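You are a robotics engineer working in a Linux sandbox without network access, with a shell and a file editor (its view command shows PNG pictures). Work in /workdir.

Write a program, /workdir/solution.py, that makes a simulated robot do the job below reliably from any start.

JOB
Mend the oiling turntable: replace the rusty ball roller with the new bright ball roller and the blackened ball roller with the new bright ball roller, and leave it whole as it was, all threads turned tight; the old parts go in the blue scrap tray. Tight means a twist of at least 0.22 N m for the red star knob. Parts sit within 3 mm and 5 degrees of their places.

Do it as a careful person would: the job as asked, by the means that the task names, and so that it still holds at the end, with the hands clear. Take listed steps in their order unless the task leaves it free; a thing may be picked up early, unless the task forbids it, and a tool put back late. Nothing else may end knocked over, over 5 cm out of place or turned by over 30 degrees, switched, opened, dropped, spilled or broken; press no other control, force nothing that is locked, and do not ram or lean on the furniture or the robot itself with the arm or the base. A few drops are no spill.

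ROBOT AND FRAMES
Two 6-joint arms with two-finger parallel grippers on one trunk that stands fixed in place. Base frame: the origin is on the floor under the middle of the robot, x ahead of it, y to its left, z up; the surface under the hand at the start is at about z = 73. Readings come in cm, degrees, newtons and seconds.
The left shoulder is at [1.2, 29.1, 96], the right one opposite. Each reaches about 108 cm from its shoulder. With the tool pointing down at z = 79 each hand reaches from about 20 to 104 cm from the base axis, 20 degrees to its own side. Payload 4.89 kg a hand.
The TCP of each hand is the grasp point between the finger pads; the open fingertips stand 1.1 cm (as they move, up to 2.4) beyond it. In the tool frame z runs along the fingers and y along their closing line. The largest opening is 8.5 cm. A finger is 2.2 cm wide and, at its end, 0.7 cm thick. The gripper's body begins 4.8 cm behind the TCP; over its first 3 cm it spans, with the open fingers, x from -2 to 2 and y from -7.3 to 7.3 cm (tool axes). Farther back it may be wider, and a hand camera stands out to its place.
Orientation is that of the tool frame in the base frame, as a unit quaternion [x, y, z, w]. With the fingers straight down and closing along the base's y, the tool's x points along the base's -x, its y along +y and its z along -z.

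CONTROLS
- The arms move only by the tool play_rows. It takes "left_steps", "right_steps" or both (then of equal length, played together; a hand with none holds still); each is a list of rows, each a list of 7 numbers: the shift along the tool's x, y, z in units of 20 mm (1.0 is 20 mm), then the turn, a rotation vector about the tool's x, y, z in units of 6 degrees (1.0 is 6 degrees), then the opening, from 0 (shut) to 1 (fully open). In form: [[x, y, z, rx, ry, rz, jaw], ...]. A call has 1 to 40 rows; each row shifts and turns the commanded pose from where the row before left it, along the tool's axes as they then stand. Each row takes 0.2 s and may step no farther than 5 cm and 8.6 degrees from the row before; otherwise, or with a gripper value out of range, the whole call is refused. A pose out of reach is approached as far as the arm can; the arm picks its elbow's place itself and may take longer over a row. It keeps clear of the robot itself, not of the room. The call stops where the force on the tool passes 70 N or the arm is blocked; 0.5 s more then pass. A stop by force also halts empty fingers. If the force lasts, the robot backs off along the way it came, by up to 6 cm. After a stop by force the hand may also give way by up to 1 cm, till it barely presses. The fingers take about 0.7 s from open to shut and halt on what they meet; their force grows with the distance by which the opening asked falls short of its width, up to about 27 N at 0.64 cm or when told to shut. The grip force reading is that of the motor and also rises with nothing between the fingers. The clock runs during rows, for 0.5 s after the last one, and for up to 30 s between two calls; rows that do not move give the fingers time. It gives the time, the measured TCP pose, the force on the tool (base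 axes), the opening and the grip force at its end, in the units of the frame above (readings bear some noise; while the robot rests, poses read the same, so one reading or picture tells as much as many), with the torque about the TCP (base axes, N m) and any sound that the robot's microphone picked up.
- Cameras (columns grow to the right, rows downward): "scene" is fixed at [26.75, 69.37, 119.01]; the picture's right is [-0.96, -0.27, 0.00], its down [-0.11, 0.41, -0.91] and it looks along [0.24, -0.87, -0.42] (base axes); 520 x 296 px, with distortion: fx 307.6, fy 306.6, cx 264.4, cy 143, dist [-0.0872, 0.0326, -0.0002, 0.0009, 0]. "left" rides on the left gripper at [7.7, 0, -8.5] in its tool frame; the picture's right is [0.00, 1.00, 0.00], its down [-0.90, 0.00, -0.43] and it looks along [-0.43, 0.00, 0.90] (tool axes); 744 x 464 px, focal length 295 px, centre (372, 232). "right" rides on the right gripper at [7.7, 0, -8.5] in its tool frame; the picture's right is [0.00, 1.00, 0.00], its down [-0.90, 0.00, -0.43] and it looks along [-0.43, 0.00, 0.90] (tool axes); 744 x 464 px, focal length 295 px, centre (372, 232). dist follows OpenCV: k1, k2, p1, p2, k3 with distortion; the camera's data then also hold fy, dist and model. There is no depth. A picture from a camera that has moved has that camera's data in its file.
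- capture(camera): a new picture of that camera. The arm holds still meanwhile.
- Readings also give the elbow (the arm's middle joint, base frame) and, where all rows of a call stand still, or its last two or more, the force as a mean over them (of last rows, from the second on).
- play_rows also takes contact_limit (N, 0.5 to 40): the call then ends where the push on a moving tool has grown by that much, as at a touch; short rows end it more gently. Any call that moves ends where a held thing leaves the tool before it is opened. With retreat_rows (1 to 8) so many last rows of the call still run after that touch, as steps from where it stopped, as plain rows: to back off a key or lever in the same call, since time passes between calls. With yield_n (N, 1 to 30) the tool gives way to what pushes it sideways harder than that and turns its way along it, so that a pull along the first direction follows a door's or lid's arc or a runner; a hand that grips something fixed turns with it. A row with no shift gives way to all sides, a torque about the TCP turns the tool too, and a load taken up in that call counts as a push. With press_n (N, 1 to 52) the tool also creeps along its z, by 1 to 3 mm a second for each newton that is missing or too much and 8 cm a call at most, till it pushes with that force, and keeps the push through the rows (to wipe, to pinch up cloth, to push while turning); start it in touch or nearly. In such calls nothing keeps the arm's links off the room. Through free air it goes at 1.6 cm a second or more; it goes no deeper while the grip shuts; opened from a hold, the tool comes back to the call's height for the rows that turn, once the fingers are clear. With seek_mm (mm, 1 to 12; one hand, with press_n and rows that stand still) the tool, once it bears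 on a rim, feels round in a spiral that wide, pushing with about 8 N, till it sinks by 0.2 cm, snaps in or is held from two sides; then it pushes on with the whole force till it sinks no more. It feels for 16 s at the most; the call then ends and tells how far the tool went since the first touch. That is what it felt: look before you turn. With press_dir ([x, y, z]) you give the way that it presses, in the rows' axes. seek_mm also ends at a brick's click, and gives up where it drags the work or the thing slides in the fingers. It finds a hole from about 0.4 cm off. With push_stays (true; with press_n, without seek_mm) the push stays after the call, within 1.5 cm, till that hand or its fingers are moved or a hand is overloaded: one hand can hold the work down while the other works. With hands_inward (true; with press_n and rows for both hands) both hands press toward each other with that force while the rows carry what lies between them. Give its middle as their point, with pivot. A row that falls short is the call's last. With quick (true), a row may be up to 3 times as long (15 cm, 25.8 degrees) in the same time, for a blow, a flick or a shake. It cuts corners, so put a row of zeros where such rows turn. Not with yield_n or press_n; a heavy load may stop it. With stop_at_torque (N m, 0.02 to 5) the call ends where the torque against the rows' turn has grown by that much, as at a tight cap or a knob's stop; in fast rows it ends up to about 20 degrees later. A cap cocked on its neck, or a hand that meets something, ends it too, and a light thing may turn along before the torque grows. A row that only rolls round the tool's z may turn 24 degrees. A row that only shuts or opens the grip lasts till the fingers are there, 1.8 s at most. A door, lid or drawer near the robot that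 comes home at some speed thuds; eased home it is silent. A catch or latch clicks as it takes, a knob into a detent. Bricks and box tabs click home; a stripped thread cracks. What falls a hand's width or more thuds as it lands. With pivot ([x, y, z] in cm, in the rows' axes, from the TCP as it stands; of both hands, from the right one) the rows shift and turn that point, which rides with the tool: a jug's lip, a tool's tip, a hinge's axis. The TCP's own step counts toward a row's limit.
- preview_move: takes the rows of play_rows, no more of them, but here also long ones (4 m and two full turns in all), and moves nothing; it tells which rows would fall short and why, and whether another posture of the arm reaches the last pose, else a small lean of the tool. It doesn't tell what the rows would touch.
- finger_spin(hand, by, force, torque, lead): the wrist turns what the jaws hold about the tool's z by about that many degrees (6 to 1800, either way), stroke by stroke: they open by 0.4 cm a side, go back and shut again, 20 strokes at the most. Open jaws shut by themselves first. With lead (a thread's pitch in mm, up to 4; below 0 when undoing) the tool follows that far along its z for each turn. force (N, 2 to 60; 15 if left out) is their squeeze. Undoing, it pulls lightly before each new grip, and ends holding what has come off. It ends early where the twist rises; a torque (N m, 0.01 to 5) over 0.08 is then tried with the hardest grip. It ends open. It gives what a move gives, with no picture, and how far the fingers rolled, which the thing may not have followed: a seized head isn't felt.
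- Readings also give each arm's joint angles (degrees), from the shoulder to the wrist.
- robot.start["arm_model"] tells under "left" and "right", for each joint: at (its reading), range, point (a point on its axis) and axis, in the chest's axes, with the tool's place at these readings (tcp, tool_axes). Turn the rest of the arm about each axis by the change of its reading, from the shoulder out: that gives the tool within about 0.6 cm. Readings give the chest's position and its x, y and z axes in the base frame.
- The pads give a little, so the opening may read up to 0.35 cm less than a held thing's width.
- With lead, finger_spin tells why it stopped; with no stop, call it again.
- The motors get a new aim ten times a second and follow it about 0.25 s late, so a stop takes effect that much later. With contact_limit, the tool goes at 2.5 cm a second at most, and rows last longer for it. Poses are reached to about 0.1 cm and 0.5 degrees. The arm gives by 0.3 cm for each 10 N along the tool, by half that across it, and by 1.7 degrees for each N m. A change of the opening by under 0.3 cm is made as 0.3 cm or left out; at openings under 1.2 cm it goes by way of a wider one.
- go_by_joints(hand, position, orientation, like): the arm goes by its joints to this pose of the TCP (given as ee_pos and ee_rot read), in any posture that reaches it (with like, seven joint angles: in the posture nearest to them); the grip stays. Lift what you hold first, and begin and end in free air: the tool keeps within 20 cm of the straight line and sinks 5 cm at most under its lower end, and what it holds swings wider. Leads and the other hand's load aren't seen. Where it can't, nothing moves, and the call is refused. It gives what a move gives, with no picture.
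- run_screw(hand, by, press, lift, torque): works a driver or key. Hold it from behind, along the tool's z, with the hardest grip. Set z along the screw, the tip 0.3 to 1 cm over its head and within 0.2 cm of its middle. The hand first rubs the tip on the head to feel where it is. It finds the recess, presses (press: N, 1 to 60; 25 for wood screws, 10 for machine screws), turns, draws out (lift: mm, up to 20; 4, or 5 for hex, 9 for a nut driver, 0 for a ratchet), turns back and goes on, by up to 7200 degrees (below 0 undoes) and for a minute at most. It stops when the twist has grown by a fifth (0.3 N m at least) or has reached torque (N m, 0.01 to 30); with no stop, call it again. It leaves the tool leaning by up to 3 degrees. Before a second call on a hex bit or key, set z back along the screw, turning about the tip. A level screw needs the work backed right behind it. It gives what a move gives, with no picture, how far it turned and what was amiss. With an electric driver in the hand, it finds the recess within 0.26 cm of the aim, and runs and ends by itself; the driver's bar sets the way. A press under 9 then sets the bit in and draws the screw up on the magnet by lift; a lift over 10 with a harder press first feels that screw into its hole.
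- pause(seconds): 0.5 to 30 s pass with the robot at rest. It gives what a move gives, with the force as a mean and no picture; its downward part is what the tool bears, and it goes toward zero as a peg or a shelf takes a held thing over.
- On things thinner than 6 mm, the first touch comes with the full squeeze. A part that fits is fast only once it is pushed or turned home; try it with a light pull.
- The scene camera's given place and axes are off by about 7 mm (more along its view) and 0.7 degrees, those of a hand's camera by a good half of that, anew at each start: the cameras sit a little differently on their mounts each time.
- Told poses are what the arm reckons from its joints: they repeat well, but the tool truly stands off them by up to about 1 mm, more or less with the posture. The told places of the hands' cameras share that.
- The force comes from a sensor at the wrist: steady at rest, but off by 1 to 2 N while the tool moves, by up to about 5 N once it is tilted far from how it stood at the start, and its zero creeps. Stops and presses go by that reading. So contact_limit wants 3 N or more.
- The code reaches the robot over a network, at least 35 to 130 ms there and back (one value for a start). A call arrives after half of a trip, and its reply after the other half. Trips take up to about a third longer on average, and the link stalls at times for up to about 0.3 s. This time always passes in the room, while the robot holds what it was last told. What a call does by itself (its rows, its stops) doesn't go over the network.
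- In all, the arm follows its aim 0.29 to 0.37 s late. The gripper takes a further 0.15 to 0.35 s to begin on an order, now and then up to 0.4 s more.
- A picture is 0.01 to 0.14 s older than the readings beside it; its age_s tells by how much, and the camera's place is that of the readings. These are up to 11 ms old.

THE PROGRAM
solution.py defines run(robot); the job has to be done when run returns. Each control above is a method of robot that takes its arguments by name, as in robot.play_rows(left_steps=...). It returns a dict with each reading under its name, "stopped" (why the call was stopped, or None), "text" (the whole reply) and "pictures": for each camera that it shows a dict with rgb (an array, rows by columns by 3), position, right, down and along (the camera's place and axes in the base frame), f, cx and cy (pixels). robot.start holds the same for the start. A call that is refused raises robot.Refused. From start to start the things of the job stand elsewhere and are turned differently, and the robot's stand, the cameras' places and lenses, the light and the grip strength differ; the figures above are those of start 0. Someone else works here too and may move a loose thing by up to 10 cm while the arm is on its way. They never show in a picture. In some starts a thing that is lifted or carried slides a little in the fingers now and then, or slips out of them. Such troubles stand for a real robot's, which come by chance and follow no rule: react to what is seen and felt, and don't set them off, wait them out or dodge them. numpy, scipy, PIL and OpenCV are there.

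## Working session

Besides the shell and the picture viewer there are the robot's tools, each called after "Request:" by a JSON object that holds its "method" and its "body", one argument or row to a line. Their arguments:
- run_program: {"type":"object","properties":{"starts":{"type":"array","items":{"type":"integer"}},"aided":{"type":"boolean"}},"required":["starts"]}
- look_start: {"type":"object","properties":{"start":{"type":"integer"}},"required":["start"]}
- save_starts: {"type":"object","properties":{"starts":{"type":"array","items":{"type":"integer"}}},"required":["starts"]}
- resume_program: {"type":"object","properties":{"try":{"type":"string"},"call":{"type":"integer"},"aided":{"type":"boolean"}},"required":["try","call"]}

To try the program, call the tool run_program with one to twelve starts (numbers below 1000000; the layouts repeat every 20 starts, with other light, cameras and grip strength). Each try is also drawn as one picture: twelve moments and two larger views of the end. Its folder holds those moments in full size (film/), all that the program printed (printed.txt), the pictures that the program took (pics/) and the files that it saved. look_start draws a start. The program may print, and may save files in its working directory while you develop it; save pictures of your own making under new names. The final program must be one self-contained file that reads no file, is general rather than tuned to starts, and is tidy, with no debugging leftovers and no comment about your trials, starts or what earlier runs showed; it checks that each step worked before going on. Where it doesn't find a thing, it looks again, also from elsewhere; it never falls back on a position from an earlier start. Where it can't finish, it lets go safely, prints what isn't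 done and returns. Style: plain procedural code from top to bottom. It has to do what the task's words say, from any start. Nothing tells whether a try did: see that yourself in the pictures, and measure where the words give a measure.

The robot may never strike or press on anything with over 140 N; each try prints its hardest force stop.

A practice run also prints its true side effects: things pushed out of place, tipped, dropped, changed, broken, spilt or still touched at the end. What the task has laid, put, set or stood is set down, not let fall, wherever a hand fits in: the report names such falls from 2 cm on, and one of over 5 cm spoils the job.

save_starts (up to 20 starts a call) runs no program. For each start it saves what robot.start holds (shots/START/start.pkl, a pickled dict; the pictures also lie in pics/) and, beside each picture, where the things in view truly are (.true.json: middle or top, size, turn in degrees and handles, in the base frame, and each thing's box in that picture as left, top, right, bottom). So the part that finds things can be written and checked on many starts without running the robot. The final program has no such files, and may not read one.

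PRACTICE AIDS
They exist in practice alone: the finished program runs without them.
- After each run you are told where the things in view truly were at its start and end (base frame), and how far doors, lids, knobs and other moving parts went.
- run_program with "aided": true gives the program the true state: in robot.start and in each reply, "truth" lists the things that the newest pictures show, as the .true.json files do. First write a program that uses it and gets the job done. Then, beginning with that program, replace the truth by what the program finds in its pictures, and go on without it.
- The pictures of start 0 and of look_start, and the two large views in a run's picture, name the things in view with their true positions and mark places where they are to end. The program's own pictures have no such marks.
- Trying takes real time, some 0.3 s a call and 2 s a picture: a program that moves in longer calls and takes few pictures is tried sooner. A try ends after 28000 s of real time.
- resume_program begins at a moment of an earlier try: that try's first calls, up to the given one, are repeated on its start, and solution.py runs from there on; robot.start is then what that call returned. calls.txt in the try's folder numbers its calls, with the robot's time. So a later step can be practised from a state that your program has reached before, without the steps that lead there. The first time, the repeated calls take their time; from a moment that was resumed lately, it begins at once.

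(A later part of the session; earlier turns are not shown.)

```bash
            job.sound = [k for k, colour in enumerate(colours) if colour not in ('rust', 'soot')]
            job.worn = {'rusty roller': colours.index('rust'), 'blackened roller': colours.index('soot')}
            job.places.update({name: pockets(job)[k] for name, k in job.worn.items()})
            return
        job.stud = job.stud + [0.5, 0.5, 0]
    raise Unfinished('the worn rollers could not be told from the sound ones')


def scrap(job, name):
    """Stand a worn roller in the tray."""
    def is_there(foot):
        return foot[2] < 1.0 and (tray_offsets(job, foot) < [6, 4.5]).all()

    def pick_up(job, name):
        find_tray(job)
        take(job, name)

    def put():
        spots = [np.r_[job.tray.middle + side * job.tray.axes[:, 0], 0.4] for side in (2.2, -2.2)]
        inside = [foot for other, foot in job.places.items() if other != name and is_there(foot)]
        spot = max(spots, key=lambda spot: min([np.linalg.norm(spot - foot) for foot in inside], default=spot[0]))
        carry_to(job, spot)
        view = check_hold(job)
        floor = np.stack([circle(np.linspace(0, 6.2, 30), spot, radius) for radius in (0.7, 1.6, 2.4)])
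        seen = in_sight(job, view, floor)
        blue = shows(job, view, floor, 'blue')[seen]
        log(job, 'tray floor', int(seen.sum()), float(blue.mean()))  # dev
        if blue.mean() < 0.6:
            raise Mishap('the tray is not where it was')
        set_down(job, spot)

    bring(job, name, is_there, put, pick_up)


def fit_roller(job, name, number):
    """Stand a new roller in the pocket with this number."""
    def is_there(foot):
        return np.linalg.norm((foot - pockets(job)[number])[:2]) < 0.35 and abs(foot[2] - SEAT['roller']) < 0.3

    def put():
        carry_to(job, pockets(job)[number])
        go(job, hand_for(job, pockets(job)[number] + [0, 0, 6]), 1.5)
        seat = measure(job, [check_hold(job)], POCKET_RINGS, pockets(job)[number])
        fit_onto(job, seat, 1.2, 0.15, 0.75)
        let_go(job)

    read_base(job)
    bring(job, name, is_there, put)


def replace_roller(job, worn, new):
    scrap(job, worn)
    fit_roller(job, new, job.worn[worn])


def bush_in_disc(job, view):
    """The place of the bush's foot in the held disc, and how far it has been pushed up."""
    hanging = tcp(job) + axes(job) @ job.held.offset - [0, 0, 1.65]
    foot, score = best_rings(job, [view], BUSH_RINGS, hanging, 0.2, 0.04, hanging[2] + np.arange(-0.2, 2.2, 0.1))
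    log(job, 'bush', foot - hanging, float(score), true(job, 'bush'))  # dev
    if score < 0.2:
        raise Unfinished('the bush is not in the disc')
    if foot[2] - hanging[2] > 0.25:
        return foot, foot[2] - hanging[2]
    return measure(job, [view], BUSH_RINGS, hanging, 0.4), 0.0


def thread_disc(job):
    """Lower the disc until its bush has taken the stud, feeling round if the bush rides up on it."""
    bush, _ = bush_in_disc(job, check_hold(job))
    goal = tcp(job) + (job.stud + [0, 0, STUD_TOP] - bush)
    settle(job, goal + [0, 0, 0.4], 0.05)
    lower(job, goal - [0, 0, 0.7], 4, 0.15)
    for radius in (0, 0.1, 0.2, 0.3):
        if radius:
            path = goal - [0, 0, 0.7] + circle(np.linspace(0, 4 * np.pi, 30), 0, np.linspace(radius - 0.1, radius, 30)[:, None])
            path = np.vstack([tcp(job), path, goal - [0, 0, 0.7]])
            play(job, [np.r_[axes(job).T @ shift / 2, 0, 0, 0] for shift in np.diff(path, axis=0)], contact_limit=3)
        if bush_in_disc(job, look(job))[1] == 0:
            return
    raise Mishap('the bush does not take the stud')


def fit_disc(job):
    def pick_up(job, name):
        if read_base(job) != ['steel'] * 5:
            raise Unfinished('the base does not hold five bright rollers')
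        take(job, name)

    def put():
        carry(job, job.stud)
        turn_to(job, job.yaw + (job.first_cone_angle - job.cone_angle + 60) % 120 - 60, job.held.pitch)
        go(job, tcp(job))
        thread_disc(job)
        home = np.r_[tcp(job)[:2], hand_for(job, job.stud + [0, 0, SEAT['disc']])[2]]
        high = lower(job, home - [0, 0, 0.4], 4, 0.3) - 0.4
        log(job, 'disc down', float(high), feel(job))  # dev
        let_go(job)

    bring(job, 'disc', lambda foot: on_stud(job, foot, 'disc'), put, pick_up)


def fit_washer(job):
    def put():
        carry_to(job, job.stud + [0, 0, SEAT['washer']], 0)
        go(job, hand_for(job, job.stud + [0, 0, STUD_TOP + 4.5]), 1.5)
        job.stud = measure(job, [check_hold(job)], BUSH_RINGS, job.stud + [0, 0, SEAT['bush']]) * [1, 1, 0]
        fit_onto(job, job.stud + [0, 0, SEAT['washer']], STUD_TOP - SEAT['washer'], 0.12, 0.8)
        let_go(job)

    bring(job, 'washer', lambda foot: on_stud(job, foot, 'washer'), put)


def fit_knob(job):
    def put():
        carry_to(job, job.stud + [0, 0, STUD_TOP], 0)
        go(job, hand_for(job, job.stud + [0, 0, STUD_TOP + 4.5]), 1.5)
        washer = measure(job, [check_hold(job)], PARTS['washer'].rings, job.stud + [0, 0, SEAT['washer']])
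        job.stud = washer * [1, 1, 0]
        run_down(job, start_thread(job))
        job.places['knob'] = job.stud + [0, 0, SEAT['knob']]
        tighten(job)

    bring(job, 'knob', lambda foot: job.twist >= TIGHT and on_stud(job, foot, 'knob'), put, unscrew)

E
cat > z_run.py <<'E'

def run(robot):
    job = SimpleNamespace(robot=robot, last=robot.start, opening=FULL_GAP, yaw=0.0, pitch=0.0, held=None,
                          bench=73.0, mount=np.zeros(6), places={}, pocket_angle=0.0, sound=[], twist=0.0)
    job.calls = 0  # dev
    steps = [('find the things of the job', get_bearings),
             ('take off the knob', park, 'knob', unscrew),
             ('take off the washer', park, 'washer'),
             ('take off the disc', park, 'disc'),
             ('find the worn rollers', identify_rollers),
             ('replace the rusty roller', replace_roller, 'rusty roller', 'first new roller'),
             ('replace the blackened roller', replace_roller, 'blackened roller', 'second new roller'),
             ('put back the disc', fit_disc),
             ('put back the washer', fit_washer),
             ('screw the knob tight', fit_knob)]
    try:
        while steps:
            log(job, '=====', steps[0][0], 'real %.0f' % (time.time() - T0))  # dev
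            steps[0][1](job, *steps[0][2:])
            steps.pop(0)
        print(f'The turntable is mended; the knob took a twist of {job.twist:.2f} N m.')
    except (Mishap, Unfinished, robot.Refused) as reason:
        print(f'Stopped because {reason}. Not done: ' + '; '.join(step[0] for step in steps) + '.')
        log(job, 'GAVE UP', reason)  # dev
    try:
        put_aside(job)
        rise(job, 24)
    except (Mishap, Unfinished, robot.Refused) as reason:
        print(f'The hand could not be cleared because {reason}.')
    log(job, 'END real %.0f' % (time.time() - T0))  # dev
E
cat > ../dev/build.sh <<'E'
#!/bin/bash
# build.sh [final]
cd /workdir/src
if [ "$1" = final ]; then cat [a-z]_*.py | grep -v '# dev$' | python3 -c "
import sys,re
s=sys.stdin.read(); s=re.sub(r'\n{4,}','\n\n\n',s); sys.stdout.write(s)" > ../solution.py; else cat [a-z]_*.py > ../solution.py; fi
cd ..; python3 -c "import solution" && wc -l solution.py; python3 -m pyflakes solution.py 2>/dev/null
E
chmod +x ../dev/build.sh; ../dev/build.sh
```

```text
1168 solution.py
```

```bash
cd /workdir; ls; ls src dev runs | head -80; cat src/a_head.py src/b_motion.py
```

```text
dev
pics
runs
shots
solution.py
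src
start0
dev:
a.png
b.png
build.sh
cal010.json
cal1.py
geo.py
layout.py
lib0.py
m0.npy
mont.py
off.py
scenes0.png
scenes1.png
t_bare.py
t_cal.py
t_hull.py
t_spare.py
vis0.py

runs:
002_start0
003_start0
004_start0
005_start0
005_start1
006_start0
007_start0
008_start0
009_start0
010_start20
010_start21
010_start22
010_start23
010_start24
010_start25
010_start26
010_start27
010_start28
010_start29
010_start30
010_start34
011_start28

src:
a_head.py
b_motion.py
c_vision.py
d_map.py
e_find.py
f_handle.py
g_steps.py
z_run.py
"""Mend the oiling turntable with the left hand.

Knob, washer and disc (with its bush) are parked on the bench, the two worn rollers are
exchanged, and the turntable is built up again. Lengths are in cm and angles in degrees.
A part's place is the middle of its underside, with its height counted from the bench.
"""
from types import SimpleNamespace

import cv2
import numpy as np
from scipy import ndimage
from scipy.optimize import least_squares
from scipy.spatial.transform import Rotation

DOWN = np.diag([-1.0, 1.0, -1.0])
CAMERA = np.array([7.7, 0.0, -8.5])
FULL_GAP = 8.5
CLEAR = 15.5  # the empty hand passes over everything at this height

# Colours as (brightness, red over blue, green over both) against the grey of the bench.
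COLOURS = {'steel': (0.15, -0.03, 0.0), 'rust': (-0.45, 0.73, -0.1), 'soot': (-0.75, 0.16, 0.02),
           'wood': (-0.1, 0.42, 0.05), 'red': (-0.3, 1.05, -0.55), 'blue': (-0.5, -0.95, 0.03),
           'yellow': (-0.05, 1.25, 0.38), 'green': (-0.55, -0.25, 0.35)}

# rings: round edges as (radius, height); face: a band of one colour as (inner, outer radius, height);
# grip: the TCP's height over the part's underside; width: what the fingers close on.
ROLLER = dict(rings=[(1.4, 2.22), (0.71, 2.45)], face=(0.8, 1.3, 2.35), radius=1.4, top=2.8, grip=3.75, width=2.78)
PARTS = {name: SimpleNamespace(**part) for name, part in {
    'knob': dict(rings=[(0.43, 2.1)], face=(0.6, 1.5, 2.1), colour='red', radius=2.1, top=2.1, grip=2.65, width=3.9),
    'washer': dict(rings=[(1.68, 0.4), (0.457, 0.4)], face=(0.6, 1.5, 0.4), colour='steel', radius=1.7, top=0.4,
                   grip=2.2, width=3.38),
    'disc': dict(rings=[(9.5, 1.14), (2.2, 2.56)], face=(3.0, 6.0, 1.2), colour='wood', radius=9.5, top=1.2,
                 grip=3.5, width=4.4),
    'rusty roller': dict(ROLLER, colour='rust'),
    'blackened roller': dict(ROLLER, colour='soot'),
    'first new roller': dict(ROLLER, colour='steel'),
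    'second new roller': dict(ROLLER, colour='steel')}.items()}
BASE_RINGS = [(10.0, 2.63), (0.305, 9.2)]
POCKET_RINGS = [(1.16, 1.2)]
BUSH_RINGS = [(1.3, 5.2), (0.45, 5.2)]
POCKET_CIRCLE = 6.82
SEAT = {'roller': 1.5, 'bush': 2.7, 'disc': 4.3, 'washer': 7.9, 'knob': 8.3}
STUD_TOP = 9.2
THREAD = 0.125
TIGHT = 0.22

CELL = 0.4
MAP_X, MAP_Y = np.arange(12, 84, CELL), np.arange(-62, 58, CELL)
CELLS = np.stack(np.meshgrid(MAP_X, MAP_Y, indexing='ij'), -1)
LEVELS = np.r_[0:13, 14:22:2]
UNSEEN = 28.0


class Mishap(Exception):
    """A step went wrong in a way that a new look and another try may mend."""


class Unfinished(Exception):
    """The job cannot go on."""


import time  # dev
T0 = time.time()  # dev
def log(job, *words):  # dev
    with open('log.txt', 'a') as f:  # dev
        print('%6.1f' % job.last['clock'], '#%d' % getattr(job, 'calls', 0), *[np.round(w, 2) if isinstance(w, (float, np.ndarray)) else w for w in words], file=f)  # dev
def true(job, name):  # dev
    key = {'first new roller': 'bright', 'second new roller': 'bright', 'rusty roller': 'rusty', 'blackened roller': 'blackened'}.get(name, name)  # dev
    found = [t for t in getattr(job, 'truth', None) or [] if key in t['name'] and 'centre' in t]  # dev
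    ref = job.places[name][:2] if name in job.places and name != getattr(job.held, 'name', None) else tcp(job)[:2]  # dev
    found.sort(key=lambda t: np.hypot(*(np.array(t['centre'][:2]) - ref)))  # dev
    return 'T %s y%s t%s' % (found[0]['centre'], found[0].get('yaw'), found[0].get('tilt')) if found else 'T -'  # dev
def feel(job):  # dev
    r = job.last  # dev
    return 'p %s F %s Tz %s gap %s gf %s J7 %s %s' % (tcp(job).round(2), r['left_force'], r['left_torque'][2], gap(job), r['left_gripper_force'], wrist(job), (r['stopped'] or '')[:70])  # dev
np.set_printoptions(suppress=True)  # dev

# ---------------------------------------------------------------- moving the hand

def hand_axes(yaw, pitch=0.0):
    return Rotation.from_euler('ZY', [yaw, -pitch], degrees=True).as_matrix() @ DOWN


def tcp(job):
    return np.array(job.last['left_ee_pos'], float) - [0, 0, job.bench]


def axes(job):
    return Rotation.from_quat(job.last['left_ee_rot']).as_matrix()


def gap(job):
    return job.last['left_finger_gap']


def wrist(job):
    return job.last['left_joint angles'][-1]


def heading(job):
    """The hand's yaw, counted on past a half turn as the wrist joint is."""
    side = axes(job)[:, 1]
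    yaw = np.degrees(np.arctan2(-side[0], side[1]))
    return yaw + 360 * round((wrist(job) - job.last['left_joint angles'][0] - yaw) / 360)


def fingertip(opening):
    """How far the fingertips stand beyond the TCP."""
    return 1.08 + 5.7 * (np.sqrt(1 - (opening / 11.4 - 0.087) ** 2) - 0.753)


def with_jaw(rows, opening):
    return [[*map(float, row), float(opening / FULL_GAP)] for row in rows]


def play(job, rows, **options):
    """Play rows at the present opening. Returns whether they were stopped; notices a lost part."""
    for first in range(0, len(rows), 40):
        job.last = job.robot.play_rows(left_steps=with_jaw(rows[first:first + 40], job.opening), **options)
        job.calls += 1  # dev
        if 'microphone' in job.last['text'] or 'sound' in job.last['text']: log(job, 'SOUND', [l for l in job.last['text'].split('\n') if 'microphone' in l or 'sound' in l])  # dev
        if job.last['stopped'] and 'as was asked' not in job.last['stopped'] and 'amount asked' not in job.last['stopped']: log(job, 'STOP', job.last['stopped'], feel(job))  # dev
        if job.held and (gap(job) < PARTS[job.held.name].width - 1.0 or 'left the tool' in (job.last['stopped'] or '')):
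            name, job.held = job.held.name, None
            job.places[name] = np.r_[tcp(job)[:2], 0]
            raise Mishap(f'the {name} left the fingers')
        if job.last['stopped']:
            return True
    return False


def line_rows(start, start_axes, goal, goal_axes, step, swing=8):
    turn = Rotation.from_matrix(start_axes.T @ goal_axes).as_rotvec()
    count = int(np.ceil(max(1, np.linalg.norm(goal - start) / step, np.degrees(np.linalg.norm(turn)) / swing)))
    shift = start_axes.T @ (goal - start) / count / 2
    return [np.r_[Rotation.from_rotvec(-turn * i / count).apply(shift), np.degrees(turn) / count / 6]
            for i in range(count)]


def move(job, goal, step=4.0, **options):
    """Take the TCP along a straight line into the aimed attitude. Returns whether it arrived."""
    goal = np.array(goal, float)
    rows = line_rows(tcp(job), axes(job), goal, hand_axes(job.yaw, job.pitch), step)
    if np.linalg.norm(rows[-1][:3]) > 0.5 and not options:
        rows.append(np.zeros(6))
    return not play(job, rows, **options) and np.linalg.norm(tcp(job) - goal) < 0.6


def go(job, goal, step=4.0):
    if not move(job, goal, step) and not move(job, goal, 1.0, contact_limit=5):
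        log(job, 'SHORT', np.array(goal), job.last['text'].replace('\n', ' | ')[:900])  # dev
        raise Mishap('the hand did not get where it was sent')


def settle(job, goal, within=0.06):
    """Correct the hand's place until it is right to a fraction of a millimetre."""
    for _ in range(6):
        go(job, goal, 1.5)
        if np.linalg.norm((tcp(job) - goal)[:2]) < within:
            break


def lower(job, goal, force=4.0, step=0.4):
    """Go down gently until something is touched; returns how far above the goal that was."""
    move(job, goal, step, contact_limit=force)
    return tcp(job)[2] - goal[2]


def roll(job, by, advance=0.0, **options):
    """Turn about the fingers' axis, clockwise as seen from above."""
    count = int(np.ceil(abs(by) / 24))
    stopped = play(job, [[0, 0, advance / count / 2, 0, 0, by / count / 6]] * count, **options)
    job.yaw = heading(job)
    return stopped


def turn_to(job, yaw, pitch=0.0):
    """Aim at a new attitude. A wide turn is made on the spot, the rest with the next move."""
    if abs(heading(job) - yaw) > 30:
        if abs(job.pitch) > 3:
            job.pitch = 0.0
            move(job, tcp(job))
        roll(job, heading(job) - yaw)
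    job.yaw, job.pitch = yaw, pitch


def rise(job, height=CLEAR):
    if tcp(job)[2] < height - 0.3:
        go(job, np.r_[tcp(job)[:2], height], 1.5 if job.held else 3.0)


def set_opening(job, opening):
    if opening > 0:
        job.held = None
    if opening != job.opening:
        job.opening = opening
        play(job, [np.zeros(6)])


def within_reach(job, goal, yaw, pitch):
    """Whether the hand can turn to this attitude where it is, go over the goal and come down on it."""
    here, level, aimed = tcp(job), hand_axes(yaw), hand_axes(yaw, pitch)
    above = np.r_[goal[:2], max(goal[2], min(here[2], CLEAR))]
    rows = line_rows(here, axes(job), here, hand_axes(heading(job)), 400, 180)
    rows.append([0, 0, 0, 0, 0, (heading(job) - yaw) / 6])
    rows += line_rows(here, level, above, aimed, 400, 180) + line_rows(above, aimed, goal, aimed, 400, 180)
    job.calls += 1  # dev
    return job.robot.preview_move(left_steps=with_jaw(rows, job.opening))['every row is in reach']


def park_right_hand(job):
    """Stand the idle arm upright, with its shoulder turned away from the bench."""
    here = np.array(job.last['right_ee_pos'], float)
    frame = Rotation.from_quat(job.last['right_ee_rot']).as_matrix()
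    above, parked = np.array([55.0, -35.0, 125.0]), np.array([34.0, -20.0, 145.0])
    rows = line_rows(here, frame, above, frame, 4) + line_rows(above, frame, parked, frame, 4)
    job.last = job.robot.play_rows(right_steps=with_jaw(rows, FULL_GAP))
    job.calls += 1  # dev
    if np.linalg.norm(job.last['right_ee_pos'] - parked) > 5:
        raise Unfinished('the right arm did not get out of the way')
```

```bash
cd /workdir; cat src/c_vision.py src/d_map.py
```

```text
# ---------------------------------------------------------------- pictures, colours and round edges

def look(job):
    reply = job.robot.capture(camera='left')
    job.truth = reply.get('truth'); job.calls += 1  # dev
    picture = reply['pictures']['left']
    return SimpleNamespace(
        image=cv2.GaussianBlur(picture['rgb'].astype(np.float32), (0, 0), 0.6),
        position=np.array(picture['position']), f=picture['f'], middle=np.array([picture['cx'], picture['cy']]),
        frame=np.column_stack([picture['right'], picture['down'], picture['along']]), axes=axes(job), gap=gap(job))


def project(job, view, points):
    """Pixels of points, allowing for the camera's true shift and turn from its told pose."""
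    told = (points + [0, 0, job.bench] - view.position) @ view.frame
    seen = (told - job.mount[:3]) @ Rotation.from_rotvec(job.mount[3:]).as_matrix()
    return view.middle + view.f * seen[..., :2] / np.maximum(seen[..., 2:], 0.1)


def sample(image, pixels, border=cv2.BORDER_REPLICATE):
    return cv2.remap(image.astype(np.float32, copy=False), pixels.astype(np.float32), None, cv2.INTER_CUBIC,
                     borderMode=border)


def plane(xs, ys, height):
    return np.stack(np.meshgrid(xs, ys, [height], indexing='ij'), -1)[:, :, 0]


def circle(angles, centre, radius, lean=np.eye(3)):
    return centre + radius * np.stack([np.cos(angles), np.sin(angles), 0 * angles], -1) @ lean.T


def unhidden(job, view):
    """The pixels that the hand itself does not cover."""
    half, tip = view.gap / 2, fingertip(view.gap)
    finger = [(half - 0.2, tip + 0.2), (half + 1.0, tip + 0.2), (half - 0.2, tip - 4), (half + 2.0, tip - 4)]
    link = [(half + 0.2, tip - 3.8), (half + 2.2, tip - 3.6), (7.0, -6.8), (1.5, -8)]
    blocks = [[(x, side * y, z) for x in (-wide, wide) for y, z in outline]
              for side in (-1, 1) for wide, outline in ((1.3, finger), (1.7, link))]
    blocks.append([(x, y, z) for x in (-2, 2.2) for y in (-4, 4) for z in (-5.6, -8)])
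    hand = np.zeros(view.image.shape[:2], np.uint8)
    for block in blocks:
        corners = project(job, view, view.position - [0, 0, job.bench] + (np.array(block) - CAMERA) @ view.axes.T)
        cv2.fillConvexPoly(hand, cv2.convexHull(np.clip(corners, -3000, 3000).astype(np.int32)), 1)
    return ~ndimage.binary_dilation(hand, iterations=4)


def in_sight(job, view, points):
    return sample(unhidden(job, view), project(job, view, points), cv2.BORDER_CONSTANT) > 0.5


def tints(image):
    """Brightness and two colour differences, all as logarithms."""
    red, green, blue = np.moveaxis(np.log(np.maximum(image, 0) + 12.0), -1, 0)
    return np.stack([(red + green + blue) / 3, red - blue, green - (red + blue) / 2], -1)


def shows(job, view, points, colour):
    """Where the picture, at these points, is nearer to this colour than to any other."""
    seen = (tints(sample(view.image, project(job, view, points))) - job.grey).astype(np.float32)
    apart = {name: ((seen - np.float32(tint)) ** 2) @ np.float32([0.25, 1, 4]) for name, tint in COLOURS.items()}
    return apart[colour] <= np.minimum.reduce(list(apart.values()))


def ring_map(job, view, xs, ys, radius, height):
    """For each place on a level, how well the picture's edges follow a circle round it (up to 1)."""
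    cell = xs[1] - xs[0]
    pad = int(radius / cell) + 3
    wider = [v[0] + cell * np.arange(-pad, len(v) + pad) for v in (xs, ys)]
    level = sample(view.image, project(job, view, plane(*wider, height)))
    gx, gy = cv2.Sobel(level, -1, 0, 1) / 8, cv2.Sobel(level, -1, 1, 0) / 8
    xx, yy, xy = (gx * gx).sum(2), (gy * gy).sum(2), (gx * gy).sum(2)
    strength = xx + yy + (60 * cell) ** 2
    dx, dy = np.mgrid[-pad:pad + 1, -pad:pad + 1] * cell
    weight = np.exp(-0.5 * ((np.hypot(dx, dy) - radius) / (0.6 * cell)) ** 2)
    weight, angle = weight / weight.sum(), 2 * np.arctan2(dy, dx)
    score = (cv2.filter2D((xx - yy) / strength, -1, weight * np.cos(angle))
             + cv2.filter2D(2 * xy / strength, -1, weight * np.sin(angle)))
    return score[pad:-pad, pad:-pad]


def rings_map(job, view, xs, ys, rings, foot):
    return np.mean([ring_map(job, view, xs, ys, radius, foot + height) for radius, height in rings], 0)


def best_rings(job, views, rings, near, span, cell, feet=None):
    """The place near a point that best shows these rings, and its score."""
    xs, ys = (v + np.arange(-span, span, cell) for v in near[:2])
    feet = [near[2]] if feet is None else feet
    score = np.array([np.mean([rings_map(job, view, xs, ys, rings, foot) for view in views], 0) for foot in feet])
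    k, i, j = np.unravel_index(score.argmax(), score.shape)
    return np.array([xs[i], ys[j], feet[k]]), score[k, i, j]


def ring_edges(job, view, ring, reach):
    """The strongest edges within reach pixels of a circle: their angles, pixels and normals."""
    angles = np.linspace(0, 2 * np.pi, 120 if ring[1] > 3 else 40, endpoint=False)
    pixels = project(job, view, circle(angles, *ring))
    along = project(job, view, circle(angles + 1e-3, *ring)) - pixels
    normals = along[:, ::-1] * [1, -1] / np.linalg.norm(along, axis=1)[:, None]
    offsets = np.arange(-reach, reach + 0.01, 0.25)
    outer, inner = (sample(view.image, pixels[:, None] + (offsets[:, None] + half) * normals[:, None])
                    for half in (0.5, -0.5))
    slope = np.linalg.norm(outer - inner, axis=2)
    peak, row = slope.argmax(1), np.arange(len(angles))
    good = (peak > 0) & (peak < len(offsets) - 1) & (slope.max(1) > 5)
    good &= ((pixels > 4) & (pixels < np.array(view.image.shape[1::-1]) - 5)).all(1)
    peak = np.clip(peak, 1, len(offsets) - 2)
    before, at, after = (slope[row, peak + k] for k in (-1, 0, 1))
    offset = offsets[peak] + 0.25 * np.clip((before - after) / (2 * (before - 2 * at + after) - 1e-6), -1, 1)
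    return angles[good], (pixels + offset[:, None] * normals)[good], normals[good]


def soften(errors, scale):
    """Errors as a least-squares fit should count them: those far beyond the scale hardly pull."""
    return np.sign(errors) * np.sqrt(np.log1p((errors / scale) ** 2))


def fit_edges(views, model, guess, spreads, reaches):
    """Adjust the numbers of a model, which gives a camera and circles, until the circles lie on edges.

    Returns the numbers and the share of the circles' outline that agrees with them.
    """
    numbers = guess
    for reach in reaches:
        camera, rings = model(numbers)
        edges = [[ring_edges(camera, view, ring, min(reach, 2.5 + ring[1])) for ring in rings] for view in views]

        def errors(trial):
            camera, rings = model(trial)
            return np.concatenate([
                soften(((project(camera, view, circle(angles, *ring)) - pixels) * normals).sum(1), 0.4)
                for view, found in zip(views, edges) for ring, (angles, pixels, normals) in zip(rings, found)])

        numbers = least_squares(lambda trial: np.r_[errors(trial), (trial - guess) / spreads], numbers).x
    outline = len(views) * sum(120 if ring[1] > 3 else 40 for ring in rings)
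    return numbers, np.sum(abs(errors(numbers)) < 1.2) / outline


def fit_rings(job, views, rings, foot, height_spread=1e-3, lean=0.0, lean_spread=1e-3):
    """Refine a round part's place, and its lean about the hand's closing line."""
    def model(numbers):
        turned = Rotation.from_rotvec(np.radians(numbers[3]) * views[-1].axes[:, 1]).as_matrix()
        return job, [(numbers[:3] + height * turned[:, 2], radius, turned) for radius, height in rings]

    numbers, share = fit_edges(views, model, np.r_[foot, lean], np.array([1, 1, height_spread, lean_spread]), (3, 2, 1.25))
    return numbers[:3], numbers[3], share


def measure(job, views, rings, near, span=0.8):
    """The exact place of rings that are expected near a point and at its height."""
    foot, score = best_rings(job, views, rings, near, span, 0.06 if span < 1.5 else 0.12)
    foot, _, share = fit_rings(job, views, rings, foot)
    log(job, '   measure', rings[0], foot, 'moved', foot - near, 'score', float(score), 'share', float(share))  # dev
    if score < 0.2:
        raise Mishap('a part is not where it was last seen')
    return foot


# ---------------------------------------------------------------- what stands on the bench

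def bare_bench(job, view):
    """The pixels that show the bare grey bench (the widest smooth patch of that colour), and its tint."""
    tint = tints(cv2.GaussianBlur(view.image, (0, 0), 0.9))
    light = np.ascontiguousarray(tint[..., 0])
    slope = np.hypot(cv2.Sobel(light, -1, 1, 0), cv2.Sobel(light, -1, 0, 1)) / 8
    seen = unhidden(job, view)
    usual = np.zeros(3)
    for spread in (0.25, 0.1, 0.06):
        off = np.linalg.norm((tint - usual) * [0, 1, 2], axis=2)
        grey = seen & (slope < 0.028) & (off < spread) & (light > 4.3)
        if grey.sum() < 3000:
            return np.zeros_like(seen), np.full(3, np.nan)
        usual = np.median(tint[grey], 0)
    alike = seen & (off < 0.13) & (light > usual[0] - 0.8)
    labels, _ = ndimage.label(ndimage.binary_opening(alike & (slope < 0.028), iterations=2))
    bare = labels == 1 + np.bincount(labels.ravel(), minlength=2)[1:].argmax()
    bare = ndimage.binary_dilation(bare, iterations=5, mask=alike & (slope < 0.06))
    holes, count = ndimage.label(~bare)
    specks = (np.bincount(holes.ravel()) < 120) & (ndimage.maximum(slope, holes, np.arange(count + 1)) < 0.08)
    return bare | specks[holes], usual


def distances(place):
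    return np.linalg.norm(CELLS - place[:2], axis=2)


def cones(job, foot):
    angles = np.radians(job.cone_angle + np.array([0, 120, 240]))
    return circle(angles, foot, 7.5)


def tray_offsets(job, points):
    """How far points lie from the tray's middle, along its length and across it."""
    return abs((points[..., :2] - job.tray.middle) @ job.tray.axes)


def map_bench(job, views):
    """How high things may stand in each cell: the lowest level there through which bare bench is seen."""
    job.heights = np.full(CELLS.shape[:2], UNSEEN)
    for view in views:
        bare, _ = bare_bench(job, view)
        for level in LEVELS:
            free = sample(bare, project(job, view, plane(MAP_X, MAP_Y, level)), cv2.BORDER_CONSTANT) > 0.6
            job.heights[free & (job.heights > level)] = level
    job.heights[distances(job.stud) < 10.6] = 0
    job.heights[(tray_offsets(job, CELLS) < [7.3, 5.8]).all(2)] = 0
    for name, foot in job.places.items():
        reach, under = (3.6, 1.8) if 0.3 < foot[2] < 1 else (PARTS[name].radius + 0.6, 0)
        near = distances(foot) < reach
        job.heights[near] = np.minimum(job.heights[near], under)


def obstacles(job, without=None):
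    """The map with the things of the job standing where they were last seen."""
    posts = [(job.stud, 10.0, 2.7), (job.stud, 0.7, STUD_TOP)]
    for name, foot in job.places.items():
        if name != without:
            posts.append((foot, PARTS[name].radius, foot[2] + PARTS[name].top))
        if name == 'disc' and not (job.held and job.held.name == name):
            posts += [(cone, radius, foot[2] + top) for cone in cones(job, foot) for radius, top in ((1.4, 4), (0.8, 7))]
            posts += [] if name == without else [(foot, 2.2, foot[2] + (2.7 if foot[2] > 3 else 5.2))]
    heights = job.heights.copy()
    offsets = tray_offsets(job, CELLS)
    heights[(offsets < [6.7, 5.2]).all(2)] = 3.0
    heights[(offsets < [6.0, 4.5]).all(2)] = 0.4
    for place, radius, top in posts:
        heights = np.maximum(heights, top * (distances(place) <= radius))
    return heights


def free_spot(job, name, room, reserved=None):
    """The spot nearest to the turntable with about this much bare bench all round it."""
    bare = obstacles(job, name) == 0
    if reserved is not None:
        bare &= distances(reserved) > PARTS['disc'].radius + 0.5
    free = ndimage.distance_transform_edt(np.pad(bare, 1))[1:-1, 1:-1] * CELL
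    handy = (CELLS[..., 0] > 28) & (distances(np.array([6, 42])) > 34) & (distances(np.array([6, 42])) < 85)
    cost = np.where(handy, distances(job.stud) + 12 * np.maximum(room - free, 0), np.inf)
    best = np.unravel_index(cost.argmin(), cost.shape)
    log(job, 'spot', name, CELLS[best], 'free', float(free[best]))  # dev
    if free[best] < PARTS[name].radius - 0.2:
        raise Unfinished(f'there is no room on the bench for the {name}')
    return np.r_[CELLS[best], 0]


def hand_outline(opening):
    """Points on the underside of the hand, in the tool's frame."""
    half, tip = opening / 2, fingertip(opening)
    side = [(1.1, half + 0.8, tip), (0, half + 0.8, tip), (1.1, half, tip), (1.2, half + 1.3, tip - 2),
            (1.3, half + 2, tip - 3.5), (1.7, half / 2 + 4.2, -3.2), (2, 6.3 + 0.12 * opening, -4.8),
            (0, 6.3 + 0.12 * opening, -4.8), (2, 2, -4.8), (3.8, 3.8, -7)]
    camera = [(x, y, -6.3) for x in (6, 9.5) for y in (-2.2, 0, 2.2)]
    return np.array([(a * x, b * y, z) for x, y, z in side for a in (-1, 1) for b in (-1, 1)] + camera)


def choose_attitude(job, name, goal, pitches, liked=0.0):
    """The yaw and pitch at which the open hand has most room at a place that the arm can reach."""
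    heights = obstacles(job, name)
    near = (distances(goal) < 14) & (heights > 0)
    outline = hand_outline(PARTS[name].width + 1.6)
    options = []
    for pitch in pitches:
        for yaw in range(-170, 101, 10):
            points = goal + outline @ hand_axes(yaw, pitch).T
            apart = np.linalg.norm(CELLS[near] - points[:, None, :2], axis=2)
            room = np.where(heights[near] > points[:, 2:] - 0.1, apart, 9).min(1, initial=9)
            merit = min(room.min(), 2.0) + 0.3 * np.minimum(room, 2.0).mean() - 0.002 * abs(yaw - liked)
            options.append((merit - 0.1 * abs(pitch - pitches[0]), room.min(), yaw, pitch))
    for merit, room, yaw, pitch in sorted(options, reverse=True):
        if within_reach(job, goal, yaw, pitch):
            log(job, 'attitude', name, yaw, float(pitch), 'room', float(room))  # dev
            return yaw, pitch
    raise Unfinished(f'the hand cannot reach the place of the {name}')


def carry(job, goal):
    """Take the held part over a place, no higher than it takes to pass over what is in the way."""
    part = PARTS[job.held.name]
    start, way = tcp(job)[:2], goal[:2] - tcp(job)[:2]
    along = np.clip((CELLS - start) @ way / max(way @ way, 1e-6), 0, 1)
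    aside = np.linalg.norm(CELLS - start - along[..., None] * way, axis=2)
    heights = np.clip(obstacles(job, job.held.name), 4.3, 11.5)
    hang = job.held.offset[2] + (1.65 if job.held.name == 'disc' else 0)
    height = 1.0 + max(heights[aside < reach].max() + under
                       for reach, under in ((max(part.radius + 0.5, 3.8), hang), (7.5, -1.5), (10.5, -6.0)))
    rise(job, height)
    go(job, np.r_[goal[:2], max(height, tcp(job)[2])], 2.0)
    log(job, 'carried', job.held.name, feel(job))  # dev
```

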